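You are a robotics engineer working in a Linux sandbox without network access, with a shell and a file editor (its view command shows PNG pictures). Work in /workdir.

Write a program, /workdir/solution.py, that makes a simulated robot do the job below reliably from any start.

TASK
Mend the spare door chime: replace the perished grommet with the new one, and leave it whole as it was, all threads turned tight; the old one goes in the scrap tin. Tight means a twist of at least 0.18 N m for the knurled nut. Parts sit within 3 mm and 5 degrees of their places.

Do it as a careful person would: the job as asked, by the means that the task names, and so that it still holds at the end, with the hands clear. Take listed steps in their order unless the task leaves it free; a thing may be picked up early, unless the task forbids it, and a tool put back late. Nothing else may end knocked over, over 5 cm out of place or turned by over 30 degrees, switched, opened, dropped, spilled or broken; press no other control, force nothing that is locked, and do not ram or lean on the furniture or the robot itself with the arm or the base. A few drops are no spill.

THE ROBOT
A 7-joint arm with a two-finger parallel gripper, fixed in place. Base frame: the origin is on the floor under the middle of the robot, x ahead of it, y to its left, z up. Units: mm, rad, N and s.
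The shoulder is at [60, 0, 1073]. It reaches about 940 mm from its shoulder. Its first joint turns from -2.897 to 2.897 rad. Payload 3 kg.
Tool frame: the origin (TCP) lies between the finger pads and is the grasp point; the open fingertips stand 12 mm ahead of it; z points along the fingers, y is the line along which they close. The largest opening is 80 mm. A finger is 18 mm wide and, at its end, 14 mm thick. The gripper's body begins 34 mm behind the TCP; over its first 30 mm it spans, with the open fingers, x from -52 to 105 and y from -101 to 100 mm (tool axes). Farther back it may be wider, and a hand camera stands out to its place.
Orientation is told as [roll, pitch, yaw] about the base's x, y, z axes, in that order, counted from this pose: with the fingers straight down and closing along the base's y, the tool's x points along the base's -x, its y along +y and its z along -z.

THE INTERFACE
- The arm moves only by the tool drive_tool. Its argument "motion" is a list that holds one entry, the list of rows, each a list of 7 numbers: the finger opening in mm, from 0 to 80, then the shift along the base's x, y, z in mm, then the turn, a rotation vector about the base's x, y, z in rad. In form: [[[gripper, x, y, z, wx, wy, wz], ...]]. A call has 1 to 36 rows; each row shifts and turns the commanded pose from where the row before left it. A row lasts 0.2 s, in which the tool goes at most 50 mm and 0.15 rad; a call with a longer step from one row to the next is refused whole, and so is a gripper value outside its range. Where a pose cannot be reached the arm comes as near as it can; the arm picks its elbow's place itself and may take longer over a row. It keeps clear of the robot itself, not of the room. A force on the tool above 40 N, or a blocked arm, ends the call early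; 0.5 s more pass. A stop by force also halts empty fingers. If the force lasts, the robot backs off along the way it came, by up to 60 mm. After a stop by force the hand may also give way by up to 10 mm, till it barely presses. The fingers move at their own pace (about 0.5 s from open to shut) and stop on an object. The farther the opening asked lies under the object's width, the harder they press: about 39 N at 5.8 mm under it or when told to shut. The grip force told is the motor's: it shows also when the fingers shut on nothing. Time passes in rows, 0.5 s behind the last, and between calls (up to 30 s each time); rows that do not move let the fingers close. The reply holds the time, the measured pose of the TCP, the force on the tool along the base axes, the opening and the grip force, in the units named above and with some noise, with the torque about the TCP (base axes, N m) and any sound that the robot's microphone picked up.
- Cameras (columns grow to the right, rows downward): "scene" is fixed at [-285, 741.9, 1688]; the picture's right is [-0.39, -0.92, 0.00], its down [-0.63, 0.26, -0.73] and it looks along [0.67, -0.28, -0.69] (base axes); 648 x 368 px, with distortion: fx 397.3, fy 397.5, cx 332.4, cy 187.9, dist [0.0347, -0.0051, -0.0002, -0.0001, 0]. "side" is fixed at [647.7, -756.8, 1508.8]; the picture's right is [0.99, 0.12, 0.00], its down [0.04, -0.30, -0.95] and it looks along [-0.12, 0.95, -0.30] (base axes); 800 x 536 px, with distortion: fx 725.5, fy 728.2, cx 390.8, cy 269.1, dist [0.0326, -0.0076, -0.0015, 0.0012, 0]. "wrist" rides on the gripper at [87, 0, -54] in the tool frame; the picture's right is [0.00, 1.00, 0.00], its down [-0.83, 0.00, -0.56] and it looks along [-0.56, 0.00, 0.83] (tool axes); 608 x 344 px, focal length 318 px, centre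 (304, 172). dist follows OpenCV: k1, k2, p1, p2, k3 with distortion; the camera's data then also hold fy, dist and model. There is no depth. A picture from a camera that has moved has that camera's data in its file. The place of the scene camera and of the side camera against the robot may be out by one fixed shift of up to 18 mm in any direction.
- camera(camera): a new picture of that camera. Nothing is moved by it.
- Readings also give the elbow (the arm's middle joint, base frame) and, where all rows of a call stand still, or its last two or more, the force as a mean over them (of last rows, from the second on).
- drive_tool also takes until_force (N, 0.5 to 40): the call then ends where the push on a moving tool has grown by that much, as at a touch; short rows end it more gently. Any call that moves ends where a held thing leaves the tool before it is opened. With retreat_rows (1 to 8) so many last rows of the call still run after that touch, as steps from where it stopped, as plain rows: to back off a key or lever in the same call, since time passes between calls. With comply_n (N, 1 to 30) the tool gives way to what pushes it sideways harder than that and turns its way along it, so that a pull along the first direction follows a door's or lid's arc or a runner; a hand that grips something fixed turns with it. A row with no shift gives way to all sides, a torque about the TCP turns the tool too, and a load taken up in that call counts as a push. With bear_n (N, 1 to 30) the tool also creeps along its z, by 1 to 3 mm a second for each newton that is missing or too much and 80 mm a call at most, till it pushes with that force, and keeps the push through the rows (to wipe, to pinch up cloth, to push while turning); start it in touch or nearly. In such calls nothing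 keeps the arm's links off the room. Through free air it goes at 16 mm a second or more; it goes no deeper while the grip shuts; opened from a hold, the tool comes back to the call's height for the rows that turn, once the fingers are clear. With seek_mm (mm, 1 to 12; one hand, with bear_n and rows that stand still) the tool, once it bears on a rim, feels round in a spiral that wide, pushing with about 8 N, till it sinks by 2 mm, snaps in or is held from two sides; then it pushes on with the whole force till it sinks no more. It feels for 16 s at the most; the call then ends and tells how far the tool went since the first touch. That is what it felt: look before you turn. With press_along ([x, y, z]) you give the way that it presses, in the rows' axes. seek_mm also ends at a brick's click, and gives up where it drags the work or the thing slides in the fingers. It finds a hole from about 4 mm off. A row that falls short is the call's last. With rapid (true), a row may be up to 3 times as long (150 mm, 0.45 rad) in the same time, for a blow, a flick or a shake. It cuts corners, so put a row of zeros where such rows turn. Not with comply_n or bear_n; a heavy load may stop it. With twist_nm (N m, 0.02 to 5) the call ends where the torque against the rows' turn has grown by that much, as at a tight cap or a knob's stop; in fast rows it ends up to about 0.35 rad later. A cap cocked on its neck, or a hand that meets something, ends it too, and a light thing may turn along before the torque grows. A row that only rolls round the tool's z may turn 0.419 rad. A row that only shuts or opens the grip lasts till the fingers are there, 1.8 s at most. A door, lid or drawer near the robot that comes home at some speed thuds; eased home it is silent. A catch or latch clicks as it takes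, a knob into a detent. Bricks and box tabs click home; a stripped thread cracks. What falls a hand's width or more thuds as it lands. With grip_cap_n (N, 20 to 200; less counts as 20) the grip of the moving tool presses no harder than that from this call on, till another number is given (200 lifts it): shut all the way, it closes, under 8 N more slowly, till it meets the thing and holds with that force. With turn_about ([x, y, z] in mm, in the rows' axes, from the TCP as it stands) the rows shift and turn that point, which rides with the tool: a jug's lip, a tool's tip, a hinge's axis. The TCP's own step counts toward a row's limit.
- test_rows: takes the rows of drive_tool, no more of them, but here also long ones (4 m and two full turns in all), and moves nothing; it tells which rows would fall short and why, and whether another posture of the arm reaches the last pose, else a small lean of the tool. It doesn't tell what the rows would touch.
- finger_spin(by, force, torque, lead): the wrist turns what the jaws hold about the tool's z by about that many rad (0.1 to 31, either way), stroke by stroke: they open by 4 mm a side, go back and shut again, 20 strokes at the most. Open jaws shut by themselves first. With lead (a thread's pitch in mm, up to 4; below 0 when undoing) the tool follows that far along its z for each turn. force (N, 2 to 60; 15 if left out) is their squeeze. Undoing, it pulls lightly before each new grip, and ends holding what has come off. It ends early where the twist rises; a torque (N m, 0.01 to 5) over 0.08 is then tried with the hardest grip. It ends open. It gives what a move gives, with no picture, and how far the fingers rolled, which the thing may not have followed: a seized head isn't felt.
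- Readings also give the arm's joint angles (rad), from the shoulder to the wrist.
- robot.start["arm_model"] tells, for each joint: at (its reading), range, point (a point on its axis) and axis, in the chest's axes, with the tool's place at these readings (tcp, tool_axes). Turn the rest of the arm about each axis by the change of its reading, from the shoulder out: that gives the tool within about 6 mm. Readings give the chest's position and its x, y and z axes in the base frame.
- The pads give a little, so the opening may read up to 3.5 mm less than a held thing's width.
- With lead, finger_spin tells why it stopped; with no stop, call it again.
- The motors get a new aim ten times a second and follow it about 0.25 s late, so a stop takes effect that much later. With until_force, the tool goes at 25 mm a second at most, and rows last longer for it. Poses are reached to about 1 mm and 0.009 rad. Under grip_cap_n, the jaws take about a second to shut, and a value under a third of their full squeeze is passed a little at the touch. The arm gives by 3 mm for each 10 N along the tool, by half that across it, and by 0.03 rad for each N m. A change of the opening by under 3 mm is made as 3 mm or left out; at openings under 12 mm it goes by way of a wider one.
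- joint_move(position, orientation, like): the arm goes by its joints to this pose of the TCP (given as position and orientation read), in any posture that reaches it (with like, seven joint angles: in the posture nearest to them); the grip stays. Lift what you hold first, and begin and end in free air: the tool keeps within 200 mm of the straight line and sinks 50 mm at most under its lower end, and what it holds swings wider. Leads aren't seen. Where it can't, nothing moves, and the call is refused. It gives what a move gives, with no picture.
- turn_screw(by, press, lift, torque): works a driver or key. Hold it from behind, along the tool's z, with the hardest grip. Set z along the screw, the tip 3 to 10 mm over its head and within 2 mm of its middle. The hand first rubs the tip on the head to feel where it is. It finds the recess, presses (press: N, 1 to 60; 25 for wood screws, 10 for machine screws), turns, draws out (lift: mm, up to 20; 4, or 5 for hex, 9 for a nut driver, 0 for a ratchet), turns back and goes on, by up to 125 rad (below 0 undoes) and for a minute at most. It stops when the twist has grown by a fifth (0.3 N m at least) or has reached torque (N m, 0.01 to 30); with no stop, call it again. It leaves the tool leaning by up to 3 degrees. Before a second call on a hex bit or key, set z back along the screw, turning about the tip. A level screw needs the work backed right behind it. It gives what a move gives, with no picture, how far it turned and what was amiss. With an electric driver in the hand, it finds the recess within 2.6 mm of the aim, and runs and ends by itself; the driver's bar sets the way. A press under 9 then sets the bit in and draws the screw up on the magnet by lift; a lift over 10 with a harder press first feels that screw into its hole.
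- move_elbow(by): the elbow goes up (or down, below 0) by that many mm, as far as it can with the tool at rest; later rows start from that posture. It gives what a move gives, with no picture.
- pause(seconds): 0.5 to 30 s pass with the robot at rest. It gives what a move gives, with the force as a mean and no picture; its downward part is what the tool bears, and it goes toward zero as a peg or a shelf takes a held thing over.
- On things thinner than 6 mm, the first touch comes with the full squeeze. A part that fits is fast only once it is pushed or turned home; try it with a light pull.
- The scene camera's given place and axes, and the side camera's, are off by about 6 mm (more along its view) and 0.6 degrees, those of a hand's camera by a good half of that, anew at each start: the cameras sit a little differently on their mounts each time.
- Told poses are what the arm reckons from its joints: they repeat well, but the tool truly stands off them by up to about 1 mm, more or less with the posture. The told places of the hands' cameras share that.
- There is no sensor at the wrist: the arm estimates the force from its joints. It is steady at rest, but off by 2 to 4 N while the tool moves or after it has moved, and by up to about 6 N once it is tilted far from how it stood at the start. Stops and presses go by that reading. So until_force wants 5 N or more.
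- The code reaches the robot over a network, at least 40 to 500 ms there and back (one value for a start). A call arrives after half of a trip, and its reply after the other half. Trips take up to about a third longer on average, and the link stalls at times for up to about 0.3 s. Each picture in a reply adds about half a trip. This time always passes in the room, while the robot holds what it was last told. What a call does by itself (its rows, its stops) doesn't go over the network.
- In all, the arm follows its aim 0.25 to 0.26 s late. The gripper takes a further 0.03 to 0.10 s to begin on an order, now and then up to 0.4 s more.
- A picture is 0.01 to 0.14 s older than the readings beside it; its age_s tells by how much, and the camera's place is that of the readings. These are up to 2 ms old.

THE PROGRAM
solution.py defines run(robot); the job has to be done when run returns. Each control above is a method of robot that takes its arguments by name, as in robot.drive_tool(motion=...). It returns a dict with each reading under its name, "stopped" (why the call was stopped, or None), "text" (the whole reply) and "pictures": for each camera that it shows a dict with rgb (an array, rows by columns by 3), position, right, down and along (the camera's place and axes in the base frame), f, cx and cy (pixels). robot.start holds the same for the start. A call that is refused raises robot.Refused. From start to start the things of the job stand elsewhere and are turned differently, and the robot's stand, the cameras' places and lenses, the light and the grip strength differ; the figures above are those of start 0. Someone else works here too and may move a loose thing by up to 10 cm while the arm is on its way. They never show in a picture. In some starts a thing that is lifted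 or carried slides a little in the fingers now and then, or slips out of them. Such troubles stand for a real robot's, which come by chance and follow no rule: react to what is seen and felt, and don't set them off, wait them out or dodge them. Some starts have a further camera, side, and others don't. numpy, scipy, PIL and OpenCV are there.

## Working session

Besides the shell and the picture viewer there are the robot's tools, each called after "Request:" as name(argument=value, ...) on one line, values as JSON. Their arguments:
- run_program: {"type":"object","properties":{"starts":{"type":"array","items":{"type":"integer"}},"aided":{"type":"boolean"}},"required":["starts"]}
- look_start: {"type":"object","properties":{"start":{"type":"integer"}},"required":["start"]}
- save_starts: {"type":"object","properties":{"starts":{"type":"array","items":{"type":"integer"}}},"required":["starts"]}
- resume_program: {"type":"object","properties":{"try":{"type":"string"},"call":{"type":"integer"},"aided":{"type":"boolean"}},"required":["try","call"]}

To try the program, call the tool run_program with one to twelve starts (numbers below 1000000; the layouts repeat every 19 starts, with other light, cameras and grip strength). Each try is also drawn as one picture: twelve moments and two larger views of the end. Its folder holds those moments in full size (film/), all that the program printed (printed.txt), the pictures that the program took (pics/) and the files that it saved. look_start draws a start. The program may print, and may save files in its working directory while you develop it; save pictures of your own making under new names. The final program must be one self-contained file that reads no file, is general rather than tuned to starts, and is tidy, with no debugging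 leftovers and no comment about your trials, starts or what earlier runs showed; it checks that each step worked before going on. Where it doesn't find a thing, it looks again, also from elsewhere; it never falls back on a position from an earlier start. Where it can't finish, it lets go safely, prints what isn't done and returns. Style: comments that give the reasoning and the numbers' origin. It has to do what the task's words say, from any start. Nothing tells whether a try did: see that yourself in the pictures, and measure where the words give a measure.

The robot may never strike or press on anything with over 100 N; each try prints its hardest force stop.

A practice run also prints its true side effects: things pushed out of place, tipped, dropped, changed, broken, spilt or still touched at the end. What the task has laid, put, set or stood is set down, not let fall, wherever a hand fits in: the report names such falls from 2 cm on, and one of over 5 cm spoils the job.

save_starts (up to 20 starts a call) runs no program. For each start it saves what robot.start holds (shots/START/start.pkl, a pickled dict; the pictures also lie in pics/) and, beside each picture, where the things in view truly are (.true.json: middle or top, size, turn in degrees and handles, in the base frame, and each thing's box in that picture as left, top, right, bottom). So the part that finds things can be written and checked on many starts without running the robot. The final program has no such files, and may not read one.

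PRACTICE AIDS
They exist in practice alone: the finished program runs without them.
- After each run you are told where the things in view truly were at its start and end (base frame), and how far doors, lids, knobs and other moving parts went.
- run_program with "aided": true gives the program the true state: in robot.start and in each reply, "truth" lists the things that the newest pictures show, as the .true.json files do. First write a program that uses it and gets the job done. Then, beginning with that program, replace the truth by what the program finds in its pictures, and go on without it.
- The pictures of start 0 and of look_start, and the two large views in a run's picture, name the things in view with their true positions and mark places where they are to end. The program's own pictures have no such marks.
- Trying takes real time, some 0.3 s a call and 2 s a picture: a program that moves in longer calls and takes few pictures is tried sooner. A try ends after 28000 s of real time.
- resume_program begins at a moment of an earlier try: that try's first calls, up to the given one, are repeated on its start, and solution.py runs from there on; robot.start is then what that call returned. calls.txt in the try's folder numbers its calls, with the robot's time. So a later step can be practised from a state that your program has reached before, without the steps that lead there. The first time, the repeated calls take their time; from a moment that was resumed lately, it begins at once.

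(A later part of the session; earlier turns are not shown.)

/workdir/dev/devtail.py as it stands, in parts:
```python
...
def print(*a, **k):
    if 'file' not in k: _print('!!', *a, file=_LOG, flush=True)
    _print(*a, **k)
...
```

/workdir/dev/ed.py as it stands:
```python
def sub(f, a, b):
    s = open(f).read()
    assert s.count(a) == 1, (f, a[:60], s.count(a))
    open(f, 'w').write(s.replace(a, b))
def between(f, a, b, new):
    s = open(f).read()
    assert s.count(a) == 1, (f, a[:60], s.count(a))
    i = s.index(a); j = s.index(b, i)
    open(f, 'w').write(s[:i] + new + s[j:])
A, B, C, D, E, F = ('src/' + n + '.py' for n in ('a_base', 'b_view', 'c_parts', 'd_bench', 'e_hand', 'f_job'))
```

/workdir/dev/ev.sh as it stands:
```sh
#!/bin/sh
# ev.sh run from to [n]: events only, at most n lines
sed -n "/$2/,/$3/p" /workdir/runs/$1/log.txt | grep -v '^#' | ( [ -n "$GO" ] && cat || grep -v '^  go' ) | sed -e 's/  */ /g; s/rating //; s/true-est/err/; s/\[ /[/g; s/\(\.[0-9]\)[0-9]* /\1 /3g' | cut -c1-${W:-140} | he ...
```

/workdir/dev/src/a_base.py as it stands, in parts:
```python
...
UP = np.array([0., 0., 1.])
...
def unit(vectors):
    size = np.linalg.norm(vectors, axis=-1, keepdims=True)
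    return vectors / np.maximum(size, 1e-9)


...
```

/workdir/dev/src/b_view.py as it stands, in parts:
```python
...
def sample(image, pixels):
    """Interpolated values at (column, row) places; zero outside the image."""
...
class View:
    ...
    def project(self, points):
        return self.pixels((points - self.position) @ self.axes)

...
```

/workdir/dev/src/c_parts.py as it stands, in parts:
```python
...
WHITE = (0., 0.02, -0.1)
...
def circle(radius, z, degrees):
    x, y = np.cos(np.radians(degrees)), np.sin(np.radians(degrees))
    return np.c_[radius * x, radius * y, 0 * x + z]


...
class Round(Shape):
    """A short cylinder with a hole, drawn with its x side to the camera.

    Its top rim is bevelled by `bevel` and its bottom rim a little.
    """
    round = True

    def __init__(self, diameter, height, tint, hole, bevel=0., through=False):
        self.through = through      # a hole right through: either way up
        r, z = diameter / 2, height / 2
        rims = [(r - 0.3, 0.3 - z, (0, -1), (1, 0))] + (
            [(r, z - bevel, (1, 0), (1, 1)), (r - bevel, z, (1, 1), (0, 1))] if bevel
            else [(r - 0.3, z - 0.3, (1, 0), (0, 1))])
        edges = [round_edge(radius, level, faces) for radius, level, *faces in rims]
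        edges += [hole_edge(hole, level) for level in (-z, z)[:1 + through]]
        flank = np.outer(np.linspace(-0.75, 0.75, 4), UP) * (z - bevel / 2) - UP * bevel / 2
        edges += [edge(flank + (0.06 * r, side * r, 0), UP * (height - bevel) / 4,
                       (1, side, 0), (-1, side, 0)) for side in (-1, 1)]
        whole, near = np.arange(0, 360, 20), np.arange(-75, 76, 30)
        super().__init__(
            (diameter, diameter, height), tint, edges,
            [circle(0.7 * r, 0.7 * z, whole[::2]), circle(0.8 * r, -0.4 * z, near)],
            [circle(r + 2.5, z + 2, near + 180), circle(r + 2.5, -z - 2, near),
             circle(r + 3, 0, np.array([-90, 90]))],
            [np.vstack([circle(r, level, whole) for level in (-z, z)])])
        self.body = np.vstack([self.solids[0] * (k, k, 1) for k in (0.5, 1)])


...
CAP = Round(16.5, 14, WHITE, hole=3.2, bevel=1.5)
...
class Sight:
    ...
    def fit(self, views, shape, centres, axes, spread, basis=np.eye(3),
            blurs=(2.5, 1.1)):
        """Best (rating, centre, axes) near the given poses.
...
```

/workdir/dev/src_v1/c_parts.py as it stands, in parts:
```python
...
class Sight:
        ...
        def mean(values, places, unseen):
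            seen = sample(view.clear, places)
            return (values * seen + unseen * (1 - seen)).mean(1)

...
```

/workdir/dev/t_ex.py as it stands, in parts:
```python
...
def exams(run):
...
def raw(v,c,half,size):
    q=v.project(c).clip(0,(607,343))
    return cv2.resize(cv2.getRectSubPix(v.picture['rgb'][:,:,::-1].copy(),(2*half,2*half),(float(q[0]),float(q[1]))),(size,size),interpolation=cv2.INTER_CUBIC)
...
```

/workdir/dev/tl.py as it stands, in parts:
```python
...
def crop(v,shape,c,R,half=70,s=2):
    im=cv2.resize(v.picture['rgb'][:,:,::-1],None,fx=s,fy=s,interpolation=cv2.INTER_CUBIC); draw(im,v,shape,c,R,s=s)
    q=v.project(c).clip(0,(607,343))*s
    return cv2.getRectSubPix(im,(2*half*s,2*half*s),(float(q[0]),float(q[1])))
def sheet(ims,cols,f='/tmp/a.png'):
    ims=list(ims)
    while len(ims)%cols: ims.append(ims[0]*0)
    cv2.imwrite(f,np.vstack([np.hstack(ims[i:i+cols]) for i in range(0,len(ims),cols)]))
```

Request:
run_program(starts=[0,1,9,13,16,18], aided=true)

```text
start 0: the program ran to its end; ended at 1720 s after 997 calls; force stops 0; side effects: none; picture: runs/028_start0/film.png
truly, at the start (base frame, mm): new grommet middle [338.0, 516.0, 917.0], turned 113.0 degrees; chime cover middle [441.0, 582.0, 945.0], turned -45.0 degrees; knurled nut middle [441.0, 582.0, 984.0], turned -45.0 degrees; chime scrap top [189.0, 696.0, 904.0], turned -24.0 degrees; scrap tin middle [189.0, 696.0, 914.0], turned -24.0 degrees
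truly, at the end (base frame, mm): new grommet middle [378.0, 584.0, 928.0], turned 174.0 degrees; chime cover middle [441.0, 583.0, 945.0], turned -45.0 degrees; knurled nut middle [441.0, 582.0, 983.0], turned -37.0 degrees; perished grommet middle [189.0, 696.0, 909.0], turned -29.0 degrees; chime scrap top [189.0, 696.0, 904.0], turned -24.0 degrees; torch middle [515.0, 798.0, 922.0], turned -155.0 degrees; tape measure middle [663.0, 734.0, 933.0], turned 165.0 degrees; battery tester spring contact middle [612.0, 331.0, 925.0], slid to -0.0 (shut 0.0, open 6.0); scrap tin middle [189.0, 696.0, 914.0], turned -24.0 degrees; rubber mallet middle [833.0, 508.0, 929.0], turned 143.0 degrees; battery tester middle [649.0, 324.0, 915.0], turned -53.0 degrees; battery tester button middle [641.0, 293.0, 920.0], slid to -0.0 (shut 0.0, open 2.0); workbench right drawer middle [585.0, 455.0, 731.0], slid to 0.0 (shut 0.0, open 370.0); wall anchor middle [424.0, 999.0, 1089.0], turned 144.0 degrees; anchors drawer of the organizer middle [422.0, 1000.0, 1099.0], slid to 0.0 (shut 0.0, open 110.0); spackle tub middle [673.0, 759.0, 1423.0], turned -23.0 degrees
truly, parts that move: battery tester spring contact slides from 0 (shut) to 6 (open) mm: -0 at the start, -0 to -0 on the way, -0 at the end; battery tester button slides from 0 (shut) to 2 (open) mm: -0 at the start, -0 to -0 on the way, -0 at the end; anchors drawer of the organizer slides from 0 (shut) to 110 (open) mm: 0 at the start, 0 to 0 on the way, 0 at the end; faucet drawer of the organizer slides from 0 (shut) to 110 (open) mm: 0 at the start, 0 to 0 on the way, 0 at the end; washers drawer of the organizer slides from 0 (shut) to 110 (open) mm: -0 at the start, -0 to -0 on the way, -0 at the end; spare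 drawer of the organizer slides from 0 (shut) to 110 (open) mm: 0 at the start, 0 to 0 on the way, 0 at the end; felt drawer of the organizer slides from 0 (shut) to 110 (open) mm: 0 at the start, 0 to 0 on the way, 0 at the end; workbench right drawer slides from 0 (shut) to 370 (open) mm: 0 at the start, 0 to 0 on the way, 0 at the end
pull the first keeper cap off: the keeper cap slipped out of the fingers
pull the second keeper cap off: the keeper cap slipped out of the fingers
pull the second keeper cap off: the keeper cap slipped out of the fingers
lift the tone bar off: the new grommet slipped out of the fingers
lift the tone bar off: the long bar slipped out of the fingers
fit the new grommet: the new grommet is not where it should be
press the second keeper cap on: the keeper cap lay where it is hard to take
press the second keeper cap on: the arm fell short of a pose
press the second keeper cap on: a finger met something beside the keeper cap
press the second keeper cap on: a finger met something beside the keeper cap
press the second keeper cap on: the keeper cap lay where it is hard to take
press the second keeper cap on: the keeper cap slipped out of the fingers
screw the nut on tight: the knurled nut slipped out of the fingers
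The chime is mended.

start 1: the program ran to its end; ended at 2672 s after 1450 calls; force stops 0; side effects: none; picture: runs/028_start1/film.png
truly, at the start (base frame, mm): new grommet middle [498.0, 360.0, 917.0], turned 159.0 degrees; chime cover middle [511.0, 511.0, 945.0], turned -45.0 degrees; knurled nut middle [511.0, 511.0, 984.0], turned -45.0 degrees; chime scrap top [248.0, 629.0, 904.0], turned -64.0 degrees; scrap tin middle [248.0, 629.0, 914.0], turned -64.0 degrees
truly, at the end (base frame, mm): 
truly, parts that move: battery tester spring contact slides from 0 (shut) to 6 (open) mm: -0 at the start, -0 to -0 on the way, -0 at the end; anchors drawer of the organizer slides from 0 (shut) to 110 (open) mm: 0 at the start, 0 to 0 on the way, 0 at the end; faucet drawer of the organizer slides from 0 (shut) to 110 (open) mm: 0 at the start, 0 to 0 on the way, 0 at the end; washers drawer of the organizer slides from 0 (shut) to 110 (open) mm: -0 at the start, -0 to -0 on the way, -0 at the end; spare drawer of the organizer slides from 0 (shut) to 110 (open) mm: 0 at the start, 0 to 0 on the way, 0 at the end; felt drawer of the organizer slides from 0 (shut) to 110 (open) mm: 0 at the start, 0 to 0 on the way, 0 at the end; battery tester button slides from 0 (shut) to 2 (open) mm: -0 at the start, -0 to -0 on the way, -0 at the end; workbench right drawer slides from 0 (shut) to 370 (open) mm: 0 at the start, 0 to 0 on the way, 0 at the end
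pull the second keeper cap off: the keeper cap slipped out of the fingers
lift the tone bar off: the keeper cap slipped out of the fingers
lift the tone bar off: the long bar slipped out of the fingers
lift the tone bar off: the long bar lay where it is hard to take
put the old grommet in the tin: the old grommet slipped out of the fingers
fit the new grommet: the new grommet slipped out of the fingers
put the tone bar back: the long bar slipped out of the fingers
put the tone bar back: the long bar slipped out of the fingers
press the first keeper cap on: the keeper cap slipped out of the fingers
press the second keeper cap on: the keeper cap slipped out of the fingers
press the second keeper cap on: the fingers closed to 13.4 mm on the keeper cap
press the second keeper cap on: the fingers closed to 13.0 mm on the keeper cap
press the second keeper cap on: the keeper cap lay where it is hard to take
press the second keeper cap on: the keeper cap lay where it is hard to take
press the second keeper cap on: the arm fell short of a pose
press the second keeper cap on: the keeper cap does not come to lie right
screw the nut on tight: the knurled nut slipped out of the fingers
The chime is mended.

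start 9: the program ran to its end; ended at 1627 s after 1016 calls; force stops 0; side effects: none; picture: runs/028_start9/film.png
truly, at the start (base frame, mm): new grommet middle [315.0, 414.0, 917.0], turned 147.0 degrees; chime cover middle [441.0, 511.0, 945.0], turned -45.0 degrees; knurled nut middle [441.0, 511.0, 984.0], turned -45.0 degrees; chime scrap top [246.0, 679.0, 904.0], turned -66.0 degrees
truly, at the end (base frame, mm): new grommet middle [378.0, 514.0, 928.0], turned -157.0 degrees; chime cover middle [441.0, 511.0, 945.0], turned -45.0 degrees; knurled nut middle [441.0, 511.0, 984.0], turned 36.0 degrees; perished grommet middle [247.0, 680.0, 909.0], turned 157.0 degrees; chime scrap top [247.0, 679.0, 904.0], turned -66.0 degrees; torch middle [515.0, 727.0, 922.0], turned -155.0 degrees; tape measure middle [663.0, 663.0, 933.0], turned 165.0 degrees; scrap tin middle [247.0, 679.0, 914.0], turned -66.0 degrees; battery tester spring contact middle [612.0, 260.0, 925.0], slid to -0.0 (shut 0.0, open 6.0); rubber mallet middle [833.0, 437.0, 929.0], turned 143.0 degrees; battery tester middle [649.0, 253.0, 915.0], turned -53.0 degrees; battery tester button middle [641.0, 222.0, 920.0], slid to -0.0 (shut 0.0, open 2.0); workbench right drawer middle [585.0, 384.0, 731.0], slid to 0.0 (shut 0.0, open 370.0); anchors drawer of the organizer middle [422.0, 930.0, 1099.0], slid to 0.0 (shut 0.0, open 110.0); spackle tub middle [673.0, 689.0, 1423.0], turned -23.0 degrees; faucet drawer of the organizer middle [422.0, 930.0, 1014.0], slid to 0.0 (shut 0.0, open 110.0)
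truly, parts that move: battery tester spring contact slides from 0 (shut) to 6 (open) mm: -0 at the start, -0 to -0 on the way, -0 at the end; battery tester button slides from 0 (shut) to 2 (open) mm: -0 at the start, -0 to -0 on the way, -0 at the end; anchors drawer of the organizer slides from 0 (shut) to 110 (open) mm: 0 at the start, 0 to 0 on the way, 0 at the end; faucet drawer of the organizer slides from 0 (shut) to 110 (open) mm: 0 at the start, 0 to 0 on the way, 0 at the end; washers drawer of the organizer slides from 0 (shut) to 110 (open) mm: -0 at the start, -0 to -0 on the way, -0 at the end; spare drawer of the organizer slides from 0 (shut) to 110 (open) mm: 0 at the start, 0 to 0 on the way, 0 at the end; felt drawer of the organizer slides from 0 (shut) to 110 (open) mm: 0 at the start, 0 to 0 on the way, 0 at the end; workbench right drawer slides from 0 (shut) to 370 (open) mm: 0 at the start, 0 to 0 on the way, 0 at the end
undo the nut: the knurled nut slipped out of the fingers
lift the cover off: the cover slipped out of the fingers
pull the second keeper cap off: the keeper cap slipped out of the fingers
lift the tone bar off: the long bar slipped out of the fingers
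lift the tone bar off: the long bar lay where it is hard to take
put the old grommet in the tin: the old grommet slipped out of the fingers
put the tone bar back: the long bar slipped out of the fingers
press the first keeper cap on: the keeper cap slipped out of the fingers
put the cover back: the cover slipped out of the fingers
screw the nut on tight: the knurled nut slipped out of the fingers
The chime is mended.

start 13: the program ran to its end; ended at 2036 s after 1096 calls; force stops 1, the hardest at 40 N; side effects: none; picture: runs/028_start13/film.png
truly, at the start (base frame, mm): new grommet middle [519.0, 423.0, 917.0], turned 2.0 degrees; chime cover middle [511.0, 582.0, 945.0], turned -45.0 degrees; knurled nut middle [511.0, 582.0, 984.0], turned -45.0 degrees; chime scrap top [349.0, 729.0, 904.0], turned -35.0 degrees; battery tester spring contact middle [682.0, 331.0, 925.0], slid to -0.0 (shut 0.0, open 6.0); battery tester button middle [712.0, 293.0, 920.0], slid to -0.0 (shut 0.0, open 2.0); battery tester middle [720.0, 324.0, 915.0], turned -53.0 degrees
truly, at the end (base frame, mm): new grommet middle [449.0, 585.0, 928.0], turned 3.0 degrees; chime cover middle [512.0, 582.0, 945.0], turned -45.0 degrees; knurled nut middle [511.0, 582.0, 984.0], turned 0.0 degrees; perished grommet middle [349.0, 728.0, 909.0], turned -45.0 degrees; chime scrap top [349.0, 729.0, 904.0], turned -35.0 degrees; torch middle [585.0, 798.0, 922.0], turned -155.0 degrees; scrap tin middle [349.0, 729.0, 914.0], turned -35.0 degrees; tape measure middle [734.0, 734.0, 933.0], turned 165.0 degrees; battery tester spring contact middle [682.0, 331.0, 925.0], slid to -0.0 (shut 0.0, open 6.0); rubber mallet middle [904.0, 508.0, 929.0],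 turned 143.0 degrees; battery tester middle [720.0, 324.0, 915.0], turned -53.0 degrees; battery tester button middle [712.0, 293.0, 920.0], slid to -0.0 (shut 0.0, open 2.0); workbench right drawer middle [656.0, 455.0, 731.0], slid to 0.0 (shut 0.0, open 370.0); wall anchor middle [494.0, 999.0, 1089.0], turned 144.0 degrees; anchors drawer of the organizer middle [493.0, 1000.0, 1099.0], slid to 0.0 (shut 0.0, open 110.0); spackle tub middle [744.0, 759.0, 1423.0], turned -23.0 degrees
truly, parts that move: battery tester spring contact slides from 0 (shut) to 6 (open) mm: -0 at the start, -0 to -0 on the way, -0 at the end; battery tester button slides from 0 (shut) to 2 (open) mm: -0 at the start, -0 to -0 on the way, -0 at the end; anchors drawer of the organizer slides from 0 (shut) to 110 (open) mm: 0 at the start, 0 to 0 on the way, 0 at the end; faucet drawer of the organizer slides from 0 (shut) to 110 (open) mm: 0 at the start, 0 to 0 on the way, 0 at the end; washers drawer of the organizer slides from 0 (shut) to 110 (open) mm: -0 at the start, -0 to -0 on the way, -0 at the end; spare drawer of the organizer slides from 0 (shut) to 110 (open) mm: 0 at the start, 0 to 0 on the way, 0 at the end; felt drawer of the organizer slides from 0 (shut) to 110 (open) mm: 0 at the start, 0 to 0 on the way, 0 at the end; workbench right drawer slides from 0 (shut) to 370 (open) mm: 0 at the start, 0 to 0 on the way, 0 at the end
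undo the nut: the knurled nut slipped out of the fingers
lift the cover off: the cover slipped out of the fingers
pull the first keeper cap off: the keeper cap slipped out of the fingers
pull the second keeper cap off: the keeper cap slipped out of the fingers
lift the tone bar off: the long bar slipped out of the fingers
lift the tone bar off: the long bar lay where it is hard to take
put the tone bar back: the long bar slipped out of the fingers
put the tone bar back: the long bar lay where it is hard to take
put the tone bar back: the long bar lay where it is hard to take
put the tone bar back: the long bar lay where it is hard to take
put the tone bar back: the arm fell short of a pose
press the second keeper cap on: the keeper cap slipped out of the fingers
put the cover back: the cover slipped out of the fingers
screw the nut on tight: the knurled nut slipped out of the fingers
The chime is mended.

start 16: the program ran to its end; ended at 2127 s after 1103 calls; force stops 0; side effects: none; picture: runs/028_start16/film.png
truly, at the start (base frame, mm): new grommet middle [343.0, 360.0, 912.0], turned -154.0 degrees; chime cover middle [299.0, 511.0, 945.0], turned -45.0 degrees; knurled nut middle [299.0, 511.0, 984.0], turned -45.0 degrees; chime scrap top [102.0, 687.0, 904.0], turned -24.0 degrees; battery tester spring contact middle [470.0, 260.0, 925.0], slid to -0.0 (shut 0.0, open 6.0); battery tester button middle [500.0, 222.0, 920.0], slid to -0.0 (shut 0.0, open 2.0); battery tester middle [508.0, 253.0, 915.0], turned -53.0 degrees
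truly, at the end (base frame, mm): new grommet middle [237.0, 514.0, 928.0], turned -66.0 degrees; chime cover middle [298.0, 512.0, 945.0], turned -45.0 degrees; knurled nut middle [299.0, 511.0, 984.0], turned -45.0 degrees; perished grommet middle [99.0, 689.0, 909.0], turned 36.0 degrees; chime scrap top [102.0, 688.0, 904.0], turned -24.0 degrees; torch middle [373.0, 727.0, 922.0], turned -155.0 degrees; tape measure middle [522.0, 663.0, 933.0], turned 165.0 degrees; scrap tin middle [102.0, 688.0, 914.0], turned -24.0 degrees; battery tester spring contact middle [470.0, 260.0, 925.0], slid to -0.0 (shut 0.0, open 6.0); rubber mallet middle [692.0, 437.0, 929.0], turned 143.0 degrees; battery tester middle [508.0, 253.0, 915.0], turned -53.0 degrees; battery tester button middle [500.0, 222.0, 921.0], slid to -0.0 (shut 0.0, open 2.0); workbench right drawer middle [444.0, 384.0, 731.0], slid to 0.0 (shut 0.0, open 370.0); wall anchor middle [282.0, 929.0, 1089.0], turned 144.0 degrees; anchors drawer of the organizer middle [280.0, 930.0, 1099.0], slid to 0.0 (shut 0.0, open 110.0); spackle tub middle [532.0, 689.0, 1423.0], turned -23.0 degrees
truly, parts that move: battery tester spring contact slides from 0 (shut) to 6 (open) mm: -0 at the start, -0 to -0 on the way, -0 at the end; battery tester button slides from 0 (shut) to 2 (open) mm: -0 at the start, -0 to -0 on the way, -0 at the end; anchors drawer of the organizer slides from 0 (shut) to 110 (open) mm: 0 at the start, 0 to 0 on the way, 0 at the end; faucet drawer of the organizer slides from 0 (shut) to 110 (open) mm: 0 at the start, 0 to 0 on the way, 0 at the end; washers drawer of the organizer slides from 0 (shut) to 110 (open) mm: -0 at the start, -0 to -0 on the way, -0 at the end; spare drawer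 of the organizer slides from 0 (shut) to 110 (open) mm: 0 at the start, 0 to 0 on the way, 0 at the end; felt drawer of the organizer slides from 0 (shut) to 110 (open) mm: 0 at the start, 0 to 0 on the way, 0 at the end; workbench right drawer slides from 0 (shut) to 370 (open) mm: 0 at the start, 0 to 0 on the way, 0 at the end
pull the first keeper cap off: the keeper cap slipped out of the fingers
pull the second keeper cap off: the keeper cap slipped out of the fingers
lift the tone bar off: the long bar slipped out of the fingers
lift the tone bar off: the long bar lay where it is hard to take
put the old grommet in the tin: the old grommet slipped out of the fingers
fit the new grommet: a finger met something beside the new grommet
press the first keeper cap on: the keeper cap slipped out of the fingers
press the second keeper cap on: the keeper cap slipped out of the fingers
put the cover back: the cover slipped out of the fingers
The chime is mended.

start 18: the program ran to its end; ended at 1339 s after 807 calls; force stops 0; side effects: none; picture: runs/028_start18/film.png
truly, at the start (base frame, mm): new grommet middle [522.0, 229.0, 905.0], turned 162.0 degrees; chime cover middle [476.0, 405.0, 945.0], turned -45.0 degrees; knurled nut middle [476.0, 405.0, 984.0], turned -45.0 degrees; chime scrap top [227.0, 483.0, 904.0], turned -58.0 degrees; battery tester spring contact middle [647.0, 154.0, 925.0], slid to -0.0 (shut 0.0, open 6.0); battery tester button middle [677.0, 116.0, 920.0], slid to -0.0 (shut 0.0, open 2.0); battery tester middle [684.0, 147.0, 915.0], turned -53.0 degrees
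truly, at the end (base frame, mm): new grommet middle [414.0, 408.0, 928.0], turned -123.0 degrees; chime cover middle [475.0, 406.0, 945.0], turned -45.0 degrees; knurled nut middle [476.0, 405.0, 984.0], turned -71.0 degrees; perished grommet middle [228.0, 482.0, 909.0], turned -46.0 degrees; chime scrap top [228.0, 483.0, 904.0], turned -58.0 degrees; torch middle [550.0, 621.0, 922.0], turned -155.0 degrees; tape measure middle [699.0, 557.0, 933.0], turned 165.0 degrees; scrap tin middle [228.0, 483.0, 914.0], turned -58.0 degrees; battery tester spring contact middle [647.0, 154.0, 925.0], slid to -0.0 (shut 0.0, open 6.0); rubber mallet middle [868.0, 331.0, 929.0], turned 143.0 degrees; battery tester middle [684.0, 147.0, 915.0], turned -53.0 degrees; battery tester button middle [677.0, 116.0, 920.0], slid to -0.0 (shut 0.0, open 2.0); wall anchor middle [468.0, 789.0, 1089.0], turned 153.0 degrees; workbench right drawer middle [621.0, 278.0, 731.0], slid to 0.0 (shut 0.0, open 370.0); wall anchor middle [459.0, 823.0, 1089.0], turned 144.0 degrees; anchors drawer of the organizer middle [457.0, 824.0, 1099.0], slid to 0.0 (shut 0.0, open 110.0)
truly, parts that move: battery tester spring contact slides from 0 (shut) to 6 (open) mm: -0 at the start, -0 to -0 on the way, -0 at the end; battery tester button slides from 0 (shut) to 2 (open) mm: -0 at the start, -0 to -0 on the way, -0 at the end; anchors drawer of the organizer slides from 0 (shut) to 110 (open) mm: 0 at the start, 0 to 0 on the way, 0 at the end; faucet drawer of the organizer slides from 0 (shut) to 110 (open) mm: 0 at the start, 0 to 0 on the way, 0 at the end; washers drawer of the organizer slides from 0 (shut) to 110 (open) mm: -0 at the start, -0 to -0 on the way, -0 at the end; workbench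 right drawer slides from 0 (shut) to 370 (open) mm: 0 at the start, 0 to 0 on the way, 0 at the end; spare drawer of the organizer slides from 0 (shut) to 110 (open) mm: 0 at the start, 0 to 0 on the way, 0 at the end; workbench left top drawer slides from 0 (shut) to 370 (open) mm: 0 at the start, 0 to 0 on the way, 0 at the end
lift the cover off: the cover slipped out of the fingers
pull the second keeper cap off: the keeper cap slipped out of the fingers
lift the tone bar off: the long bar slipped out of the fingers
lift the tone bar off: the long bar lay where it is hard to take
put the tone bar back: the long bar slipped out of the fingers
put the tone bar back: the long bar lay where it is hard to take
press the first keeper cap on: the keeper cap has turned in the fingers
press the second keeper cap on: the keeper cap slipped out of the fingers
screw the nut on tight: the knurled nut slipped out of the fingers
The chime is mended.
```

```bash
cd /workdir/dev; tail -12 ../runs/028_start1/log.txt | cut -c1-170; for r in 028_start0 028_start1 028_start13; do echo == $r; grep "!!.*fell short" -B7 ../runs/$r/log.txt | grep -v "miss\|camera" | sed -e 's/F \[[^]]*\]//' | cut -c1-230; done; grep "passed its limit" -B3 ../runs/028_start13/log.txt | cut -c1-200
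```

```text
# 1443 drive_ 12 t 2656.9 [-14.3   2.8 171.6] F [-1.7, -1.7, 0.5] Tz 0.09 w 35.3  
#     miss [0.13 0.26 0.06] [-0.03 -0.2   1.62]
# 1444 drive_ 1 t 2658.0 [-14.6   2.9 171.8] F [-1.9, -1.4, 0.4] Tz 0.09 w 35.3  
# 1445 camera wrist
  go [ 14.47   2.55 171.5 ] 10 0 0
# 1447 drive_ 28 t 2665.2 [ 14.1   2.4 171.8] F [-0.6, -0.4, -1.2] Tz 0.01 w 35.3  
#     miss [-0.39 -0.11  0.26] [ 0.21 -0.06  0.87]
# 1448 drive_ 1 t 2666.2 [ 14.2   2.4 171.7] F [-0.6, -0.6, -1.0] Tz 0.0 w 35.3  
# 1449 camera wrist
  examine knurled nut True rating 0.68 [-0.65 -0.15 82.82] lean 0 0 yaw -145 true-est [-0.5 -0.1  1.4] tilt 0 yaw -47
# 1450 drive_ 6 t 2672.2 [ 14.4   2.4 200.8] F [-1.2, -1.1, -1.7] Tz 0.07 w 35.3 {'until_force': 15.0} 
!! The chime is mended.
== 028_start0
  go [ 162.25 -102.65   94.68] 90 0 0
# 603 drive_ 1 t 972.0 [ 162.4 -104.1   89.4]  Tz -0.13 w 0.0  
# 604 drive_ 1 t 972.9 [ 162.2 -104.3   89.1]  Tz -0.12 w 0.0  
  go [ 146.16 -116.15   94.68] 170 0 0
# 607 drive_ 12 t 976.5 [ 146.1 -118.2   88.9]  Tz 0.06 w 0.0  
!! press the second keeper cap on: the arm fell short of a pose
== 028_start1
  go [  24.8  -122.38  106.74] 90 0 0
# 966 drive_ 16 t 1700.6 [  27.2 -123.7  101.8]  Tz 0.02 w 0.0  
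# 967 drive_ 1 t 1701.6 [  27.  -123.8  101.9]  Tz 0.04 w 0.0  
  go [   8.7  -135.89  106.74] 170 0 0
# 970 drive_ 12 t 1705.6 [  11.5 -137.4  101.6]  Tz 0.03 w 0.0  
!! press the second keeper cap on: the arm fell short of a pose
== 028_start13
# 585 drive_ 36 t 1049.9 [ -0.3 -96.2  71.3]  Tz 0.03 w 0.0  stops so far: 1, the hardest at 40 N
# 586 drive_ 12 t 1053.1 [  2.4 -95.2  45.8]  Tz 0.08 w 0.0  stops so far: 1, the hardest at 40 N
# 587 drive_ 2 t 1054.4 [  2.4 -95.2  45.6]  Tz 0.08 w 0.0 {'grip_cap_n': 200} stops so far: 1, the hardest at 40 N
# 588 drive_ 15 t 1057.1 [  2.8 -95.   31.6]  Tz 0.09 w 0.0 {'until_force': 6.0} stops so far: 1, the hardest at 40 N | stopped in row 10: the force on the tool changed by as much as was asked; the commanded pose now lies on the r
# 589 drive_ 7 t 1059.3 [ 11.4 -97.6  31.6]  Tz 0.14 w 0.0 {'bear_n': 7} stops so far: 1, the hardest at 40 N
# 590 drive_ 5 t 1061.1 [ 14.7 -98.8  51.6]  Tz 0.07 w 0.0  stops so far: 1, the hardest at 40 N
!! put the tone bar back: the arm fell short of a pose
# 525 drive_ 1 t 936.7 [ -7.5 -82.   53.2] F [3.1, -0.1, 0.2] Tz 0.14 w 0.0  
#     miss [-0.22  0.36  1.08] [ 0.3  -0.5  -0.41]
# 526 drive_ 15 t 940.0 [ -7.5 -81.2  32.4] F [1.8, 0.5, 3.4] Tz 0.06 w 0.0 {'until_force': 6.0} stopped in row 13: the force on the tool changed by as much as was asked; the commanded pose now lies o
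# 527 drive_ 9 t 941.5 [ -9.  -85.4  30.9] F [1.7, -0.4, 0.5] Tz 0.13 w 0.0 {'bear_n': 7} stops so far: 1, the hardest at 40 N | stopped in row 3: the force on the tool passed its limit at 40 N (the r
```

View /workdir/runs/028_start1/film.png

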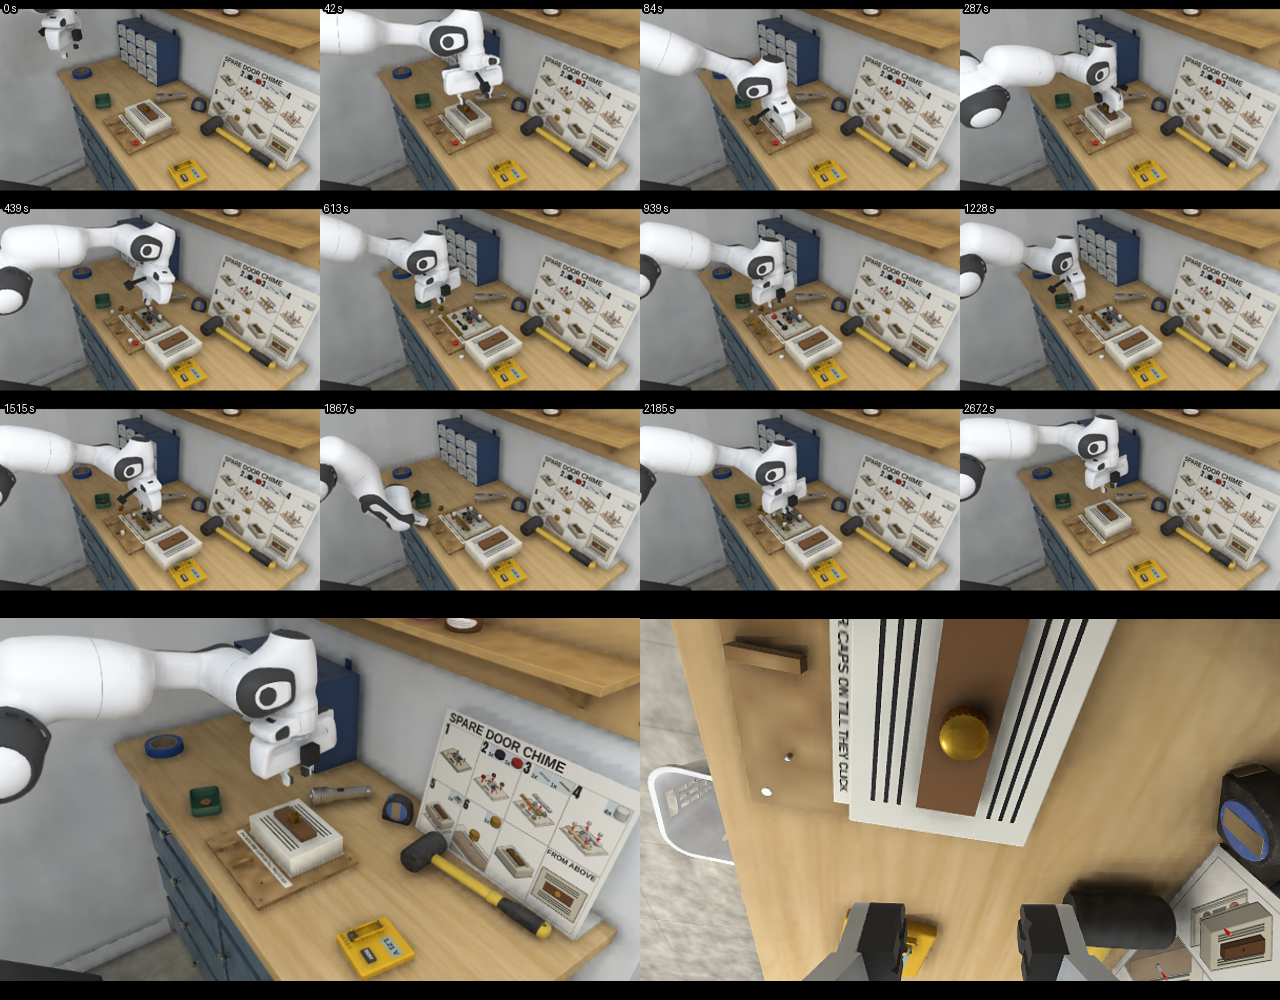

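```bash
cd /workdir/dev; GO=1 W=130 ./ev.sh 028_start13 "== put the tone bar" "== press the first" 200 | grep -v "spot\|hold" | grep -A1 "DRAG \|examine\|!!" | grep -v "^--" | head -32; grep -m1 "now lies on" ../runs/028_start13/log.txt | cut -c100-400; W=130 ./ev.sh 028_start1 "== press the second" "== put the cover" 200 | grep -v "spot" | cut -c1-125 | head -60
```

```text
!! put the tone bar back: the long bar slipped out of the fingers
 go [-0.23 -53.04 161.98] 90 0 0
 examine long bar True 0.6 [-7.26 -82.3 15.58] lean 0 0 yaw -4 err [-0.6 -0.3 0.5] tilt 174 yaw -4
 DRAG long bar [-7.26 -82.38 17.11]
 go [-7.26 -82.38 52.11] 90 0 0
!! put the tone bar back: the long bar lay where it is hard to take
 go [-13.38 -106.73 154.09] 90 0 0
 examine long bar True 0.64 [-8.32 -86.9 13.89] lean 0 0 yaw -5 err [-0.2 -0.7 0.2] tilt 180 yaw -5
 DRAG long bar [-8.32 -86.93 15.1 ]
 go [-8.32 -86.93 50.1 ] 90 0 0
!! put the tone bar back: the long bar lay where it is hard to take
 go [-8.32 -106.49 152.08] 90 0 0
 examine long bar True 0.64 [-8.89 -95.5 14.56] lean 0 0 yaw -5 err [-0.3 0.1 -0.5] tilt 180 yaw -5
 DRAG long bar [-8.89 -95.51 15.1 ]
 go [-8.89 -95.51 50.1 ] 90 0 0
!! put the tone bar back: the long bar lay where it is hard to take
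 go [1.11 -105.07 152.08] 90 0 0
 examine long bar True 0.64 [0.07 -94.0 13.54] lean 0 0 yaw -5 err [-0.8 -1.3 0.5] tilt 180 yaw -5
 DRAG long bar [0.07 -94.08 15.1 ]
 go [0.07 -94.08 50.1 ] 270 17 0
!! put the tone bar back: the arm fell short of a pose
 go [38. -101.13 59.9 ] 175 0 0
 examine long bar True 0.67 [-0.31 -40.8 34.75] lean 0 0 yaw 0 err [-0.5 -0.8 0.3] tilt 180 yaw 0
== press the first keeper cap on call 626 cpu 103
} stopped in row 11: the force on the tool changed by as much as was asked; the commanded pose now lies on the row's line, as far along as the tool got
== press the second keeper cap on call 848 cpu 136
 still keeper cap True 0.72 [168.57 -130.3 7. ] err [-0.5 -0.4 0.3] tilt 0 yaw 51
 still keeper cap True 0.69 [168.92 -131.1 7. ] err [-0.9 0.4 0.3] tilt 0 yaw 51
 INJECT keeper cap 6 from [168.57 -130.38 69.06] to [46. -40.8 76.96]
!! press the second keeper cap on: the keeper cap slipped out of the fingers
 examine keeper cap True 0.51 [47.03 -61.4 32.45] lean 90 90 yaw -89 err [-33.1 -71. -12.2] tilt 87 yaw 56
 examine keeper cap True 0.75 [14.52 -132.6 21.49] lean 90 90 yaw 156 err [-0.6 0.2 -1.2] tilt 87 yaw 56
 still keeper cap True 0.84 [16.05 -133.5 21.49] err [-2.1 1. -1.2] tilt 87 yaw 56
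!! press the second keeper cap on: the fingers closed to 13.4 mm on the keeper cap
 examine keeper cap True 0.76 [14.98 -132.7 21.19] lean 90 90 yaw 155 err [-1.1 0.2 -0.9] tilt 87 yaw 57
 still keeper cap True 0.84 [15.97 -133.1 21.19] err [-2.1 0.7 -0.9] tilt 87 yaw 57
!! press the second keeper cap on: the fingers closed to 13.0 mm on the keeper cap
 examine keeper cap True 0.75 [14.8 -132.1 21.27] lean 90 90 yaw 153 err [-1.6 0.4 -1. ] tilt 87 yaw 56
 DRAG keeper cap [14.8 -132.13 21.27]
 DRAGGED keeper cap [14.8 -152.13 21.27]
!! press the second keeper cap on: the keeper cap lay where it is hard to take
 examine keeper cap True 0.77 [14.8 -138.7 20.99] lean 90 90 yaw 170 err [-1.6 -0.1 -0.7] tilt 87 yaw -91
 DRAG keeper cap [14.8 -138.72 20.99]
 DRAGGED keeper cap [24.8 -138.72 20.99]
!! press the second keeper cap on: the keeper cap lay where it is hard to take
!! press the second keeper cap on: the arm fell short of a pose
 examine keeper cap True 0.78 [15.25 -139.0 21.71] lean 90 90 yaw 176 err [-0.6 0.2 -1.4] tilt 87 yaw -86
 still keeper cap True 0.76 [15.61 -139.3 21.71] err [-1. 0.5 -1.4] tilt 87 yaw -86
 hold keeper cap still 0.38 [-8.9 -0. 8.1] -49.1 moved 0.3 [-8.9 -0. 8.4] -52.8 TRUE [-8.9 0.2 7.4] tilt 156 yaw -73 (hand ya
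 examine keeper cap True 0.77 [-167.25 -106.7 7.03] lean 1 179 yaw -130 err [-0.6 0.1 0.2] tilt 180 yaw -75
 still keeper cap True 0.69 [-167.74 -107.0 7. ] err [-0.1 0.4 0.3] tilt 180 yaw -75
 hold keeper cap still 0.63 [1.8 -0. 8.5] 155.9 moved 0.6 [1.8 0. 9. ] 148.2 TRUE [0.7 -0.2 8.2] tilt 105 yaw 105 (hand yaw 2
 examine keeper cap True 0.68 [-173.22 -115.1 8.74] lean 90 90 yaw 59 err [-0.3 0. -0.5] tilt 87 yaw 157
 still keeper cap True 0.48 [-172.59 -113.8 8.74] err [-0.9 -1.3 -0.5] tilt 87 yaw 157
 hold keeper cap still 0.77 [0.7 0. 8.2] 66.4 moved 0.7 [0.7 0. 8.2] 67.0 TRUE [1.1 -0.5 5.5] tilt 162 yaw -57 (hand yaw 285 
 examine keeper cap True 0.73 [-164.72 -159.6 8.93] lean 0 180 yaw -117 err [-0.9 -0. -1.7] tilt 180 yaw -65
 still keeper cap True 0.7 [-165.07 -159.2 7. ] err [-0.6 -0.5 0.3] tilt 180 yaw -65
 hold keeper cap still 0.64 [1.4 0. 8.9] 151.8 moved 0.6 [1.4 -0. 8.8] 148.4 TRUE [0.8 -0.4 8.1] tilt 106 yaw 120 (hand yaw 2
 examine keeper cap True 0.68 [-176.7 -112.5 8.92] lean 90 90 yaw 57 err [-1.1 0.2 -0.7] tilt 87 yaw 150
 still keeper cap True 0.48 [-176.63 -112.1 8.92] true []
 hold keeper cap still 0.73 [0.9 0. 7.4] 64.0 moved 0.7 [0.9 0. 7.4] 63.9 no truth
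 examine keeper cap True 0.78 [-178.56 -159.9 7.53] lean 2 178 yaw -136 err [-1.2 0.3 -0.3] tilt 180 yaw -68
 still keeper cap True 0.68 [-179.64 -160.1 7.53] err [-0.1 0.4 -0.3] tilt 180 yaw -68
 hold keeper cap still 0.54 [0.4 0. 9.1] 157.0 moved 0.5 [0.4 0. 9.8] 148.4 no truth
 examine keeper cap True 0.73 [-174.16 -101.4 9.13] lean 90 90 yaw -105 err [-1.5 -0.3 -0.9] tilt 87 yaw -15
!! press the second keeper cap on: the keeper cap does not come to lie right
 still keeper cap True 0.58 [-174.56 -102.1 9.13] true []
 hold keeper cap still 0.68 [0.7 0. 6.9] 69.5 moved 0.6 [0.7 -0. 7.2] 72.8 no truth
 examine keeper cap True 0.71 [-192.49 -149.1 8.15] lean 0 0 yaw -166 true []
 still keeper cap True 0.67 [-192.65 -149.2 7. ] true []
 still keeper cap True 0.56 [-192.82 -149.2 7. ] err [-0.4 0.2 0.3] tilt 0 yaw -167
 hold keeper cap still 0.43 [-0. 0. 5.9] 0.6 moved 0.4 [-0. -0. 16.8] 2.6 TRUE [-0.3 0.3 5.3] tilt 0 yaw -152 (hand yaw 90 ti
 examine keeper cap True 0.74 [45.72 -41.9 46.75] lean 0 0 yaw -46 err [-0.9 -0. -0.5] tilt 0 yaw -152
== put the cover back call 1245 cpu 215
```

```bash
cd /workdir/dev; python3 - <<'EOF'
from t_ex import *
E=[e for e in exams('028_start1') if e['name']=='keeper cap' and e['n']>848 and e['fit'][0]>.6 and abs(e['fit'][2][2,2])<.3]
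ims=[]
for e in [E[0]]+E[-3:]:
    r,c,A=e['fit']; print(e['n'],round(r,2),c.round(),'axis yaw',round(np.degrees(np.arctan2(A[1,2],A[0,2]))),len(e['views']))
    row=[raw(v,c,30,200) for v in e['views']][:3]; row+=[row[0]*0]*(3-len(row))
    r2=[cv2.resize(crop(v,CAP,c,A,30,4),(200,200)) for v in e['views']][:3]; r2+=[row[0]*0]*(3-len(r2))
    ims+=row+r2
    for v in e['views']:
        facing=unit(v.position-c)@A[:,2]; end=np.sign(facing)*7
        m,ring=(np.median(sample(v.tint,v.project(c+circle(rad,end,np.arange(0,360,30))@A.T))[:,2]) for rad in (1.,5.4))
        print('   facing %.2f ring-mid %.2f'%(facing,ring-m))
sheet(ims,6)
EOF
```

```text
891 0.75 [  15. -133.   21.] axis yaw -24 3
   facing 0.20 ring-mid -0.00
   facing 0.46 ring-mid 0.19
   facing -0.38 ring-mid 0.41
1044 0.68 [-173. -115.    9.] axis yaw -121 3
   facing 0.35 ring-mid 0.14
   facing -0.22 ring-mid 0.07
   facing 0.26 ring-mid 0.30
1103 0.68 [-177. -113.    9.] axis yaw -123 3
   facing 0.35 ring-mid 0.31
   facing -0.22 ring-mid 0.04
   facing 0.27 ring-mid 0.30
1164 0.73 [-174. -101.    9.] axis yaw -105 3
   facing 0.48 ring-mid -0.02
   facing 0.00 ring-mid 0.01
   facing 0.23 ring-mid 0.02
```

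View /tmp/a.png

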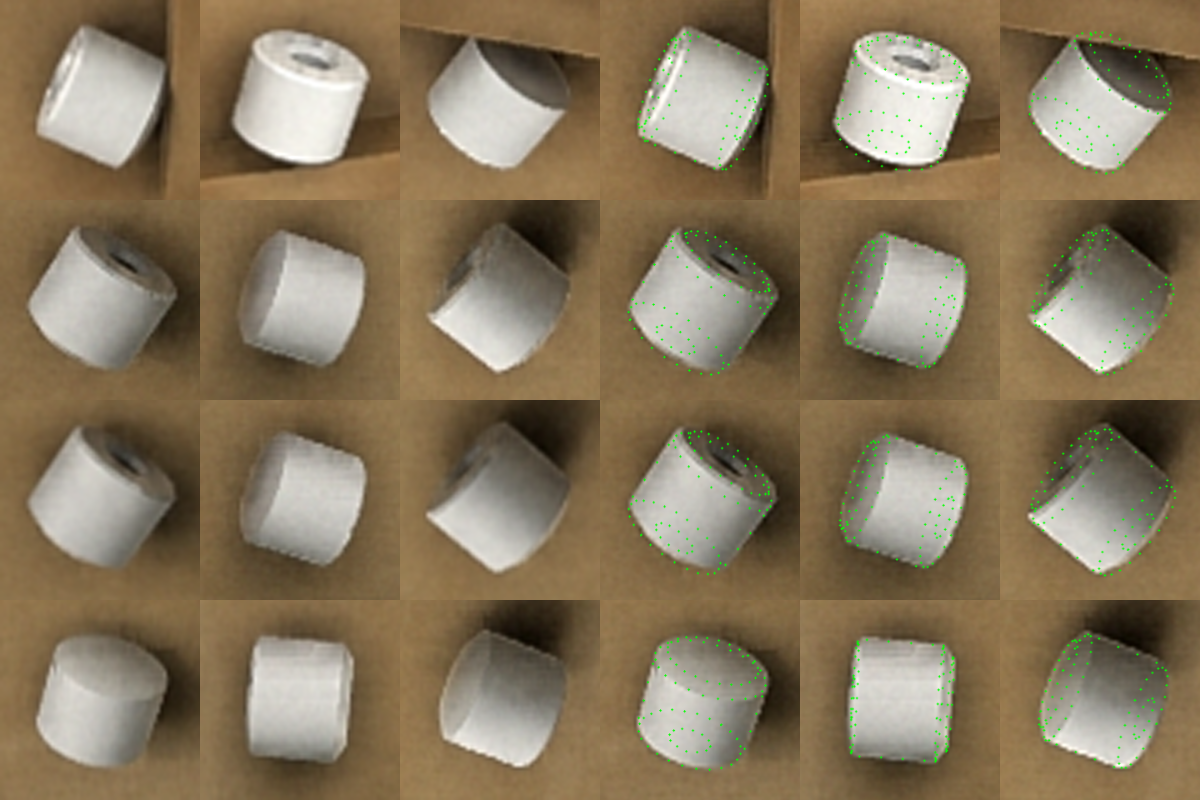

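```bash
cd /workdir/dev; python3 - <<'EOF'
from ed import *
sub(C, "Its top rim is bevelled by `bevel` and its bottom rim a little.", "Its bottom rim is bevelled by `bevel` and its top rim a little.")
between(C, "        rims = [(r - 0.3", "        edges = [round_edge", """        rims = [(r - 0.3, z - 0.3, (1, 0), (0, 1))] + (
            [(r, bevel - z, (1, 0), (1, -1)), (r - bevel, -z, (1, -1), (0, -1))] if bevel
            else [(r - 0.3, 0.3 - z, (1, 0), (0, -1))])
""")
sub(C, "(z - bevel / 2) - UP * bevel / 2", "(z - bevel / 2) + UP * bevel / 2")
EOF
cat > t_cap.py <<'EOF'
from t_ex import *
import pickle,sys
runs=sorted(os.path.basename(d) for d in glob.glob('/workdir/runs/02[78]_*') if os.path.isdir(d+'/pics'))
def data(name):
    out=[]
    for run in runs:
        seen=[]
        for e in exams(run):
            t=e['true']
            if e['name']!=name or t is None or np.linalg.norm(t[0]-e['fit'][1])>4: continue
            if any(np.allclose(t[0],k,atol=1.5) for k in seen): continue
            if t[2]<5 and sum(o['true'][2]<5 and o['run']==run for o in out)>=1: continue
            seen.append(t[0]); e.pop('next'); out.append(e)
    return out
if __name__=='__main__':
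    D=data('keeper cap'); print(len(D),[e['true'][2] for e in D])
    for d,h,b,hole in [(16.5,14,1.5,3.2),(16.5,14,1.,3.2),(17,14,1.,3.2),(17,14,1.,2.7),(17,14,1.5,2.7),(17,14.5,1.,2.7)]:
        S=Round(d,h,WHITE,hole=hole,bevel=b); R={0:[],1:[],2:[]}
        for e in D:
            _,c,A=e['fit']; k=int(round(e['true'][2]/90)); sp=np.array([1.5,1.5,1.5,.06,.06,.06])
            f=sorted([e['sight'].fit(e['views'],S,c,a,sp) for a in (A,A*(1,-1,-1))],key=lambda f:-f[0])
            ok=1 if k==1 else (f[0][2][2,2]>0)==(k==0)
            R[k].append((f[0][0],f[0][0]-f[1][0],(e['true'][0]-f[0][1])[2],ok))
        print(d,h,b,hole,*[np.mean(R[k],0).round(3) for k in R if R[k]],flush=True)
EOF
time python3 t_cap.py
```

```text
35 [0, 168, 90, 0, 0, 0, 0, 87, 90, 87, 180, 90, 0, 180, 89, 87, 87, 87, 180, 87, 180, 87, 180, 87, 0, 90, 180, 90, 180, 87, 0, 87, 0, 0, 87]
16.5 14 1.5 3.2 [ 0.77  0.11 -0.1   1.  ] [ 0.74  0.02 -0.91  1.  ] [ 0.75  0.03 -0.76  0.  ]
16.5 14 1.0 3.2 [0.77 0.1  0.29 1.  ] [ 0.74  0.02 -0.85  1.  ] [ 0.76  0.01 -1.04  0.12]
17 14 1.0 3.2 [0.78 0.1  0.23 1.  ] [ 0.74  0.02 -0.76  1.  ] [ 0.76  0.01 -0.83  0.25]
17 14 1.0 2.7 [0.78 0.1  0.24 1.  ] [ 0.74  0.02 -0.77  1.  ] [ 0.76  0.01 -0.82  0.25]
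17 14 1.5 2.7 [0.78 0.11 0.4  1.  ] [ 0.74  0.02 -0.87  1.  ] [ 0.76  0.02 -0.71  0.  ]
17 14.5 1.0 2.7 [0.78 0.09 0.3  1.  ] [ 0.73  0.02 -0.69  1.  ] [ 0.75  0.01 -0.73  0.25]
real	2m57.945s
user	2m46.370s
sys	0m3.067s
```

```bash
cd /workdir/dev; cat > t_cap2.py <<'EOF'
from t_cap import *
D=data('keeper cap')
pickle.dump([dict(e,views=[(v.picture,v.frame.values if hasattr(v,'frame') else None) for v in e['views']],sight=None) for e in D[:0]],open('/tmp/x.pkl','wb'))
ims=[]
for e in [e for e in D if e['true'][2]>170][1:6:3]+[e for e in D if e['true'][2]<5][1:6:4]:
    ims+=[raw(v,e['true'][0],24,200) for v in e['views']][:3]
for e in [e for e in D if 80<e['true'][2]<100]:
    A=e['fit'][2]; c=e['fit'][1]
    v=min(e['views'],key=lambda v:abs(unit(v.position-c)@A[:,2]))
    if abs(unit(v.position-c)@A[:,2])<.13 and len(ims)<18: ims.append(raw(v,c,24,200))
sheet(ims,6)
EOF
python3 t_cap2.py
```

```text
(no output)
```

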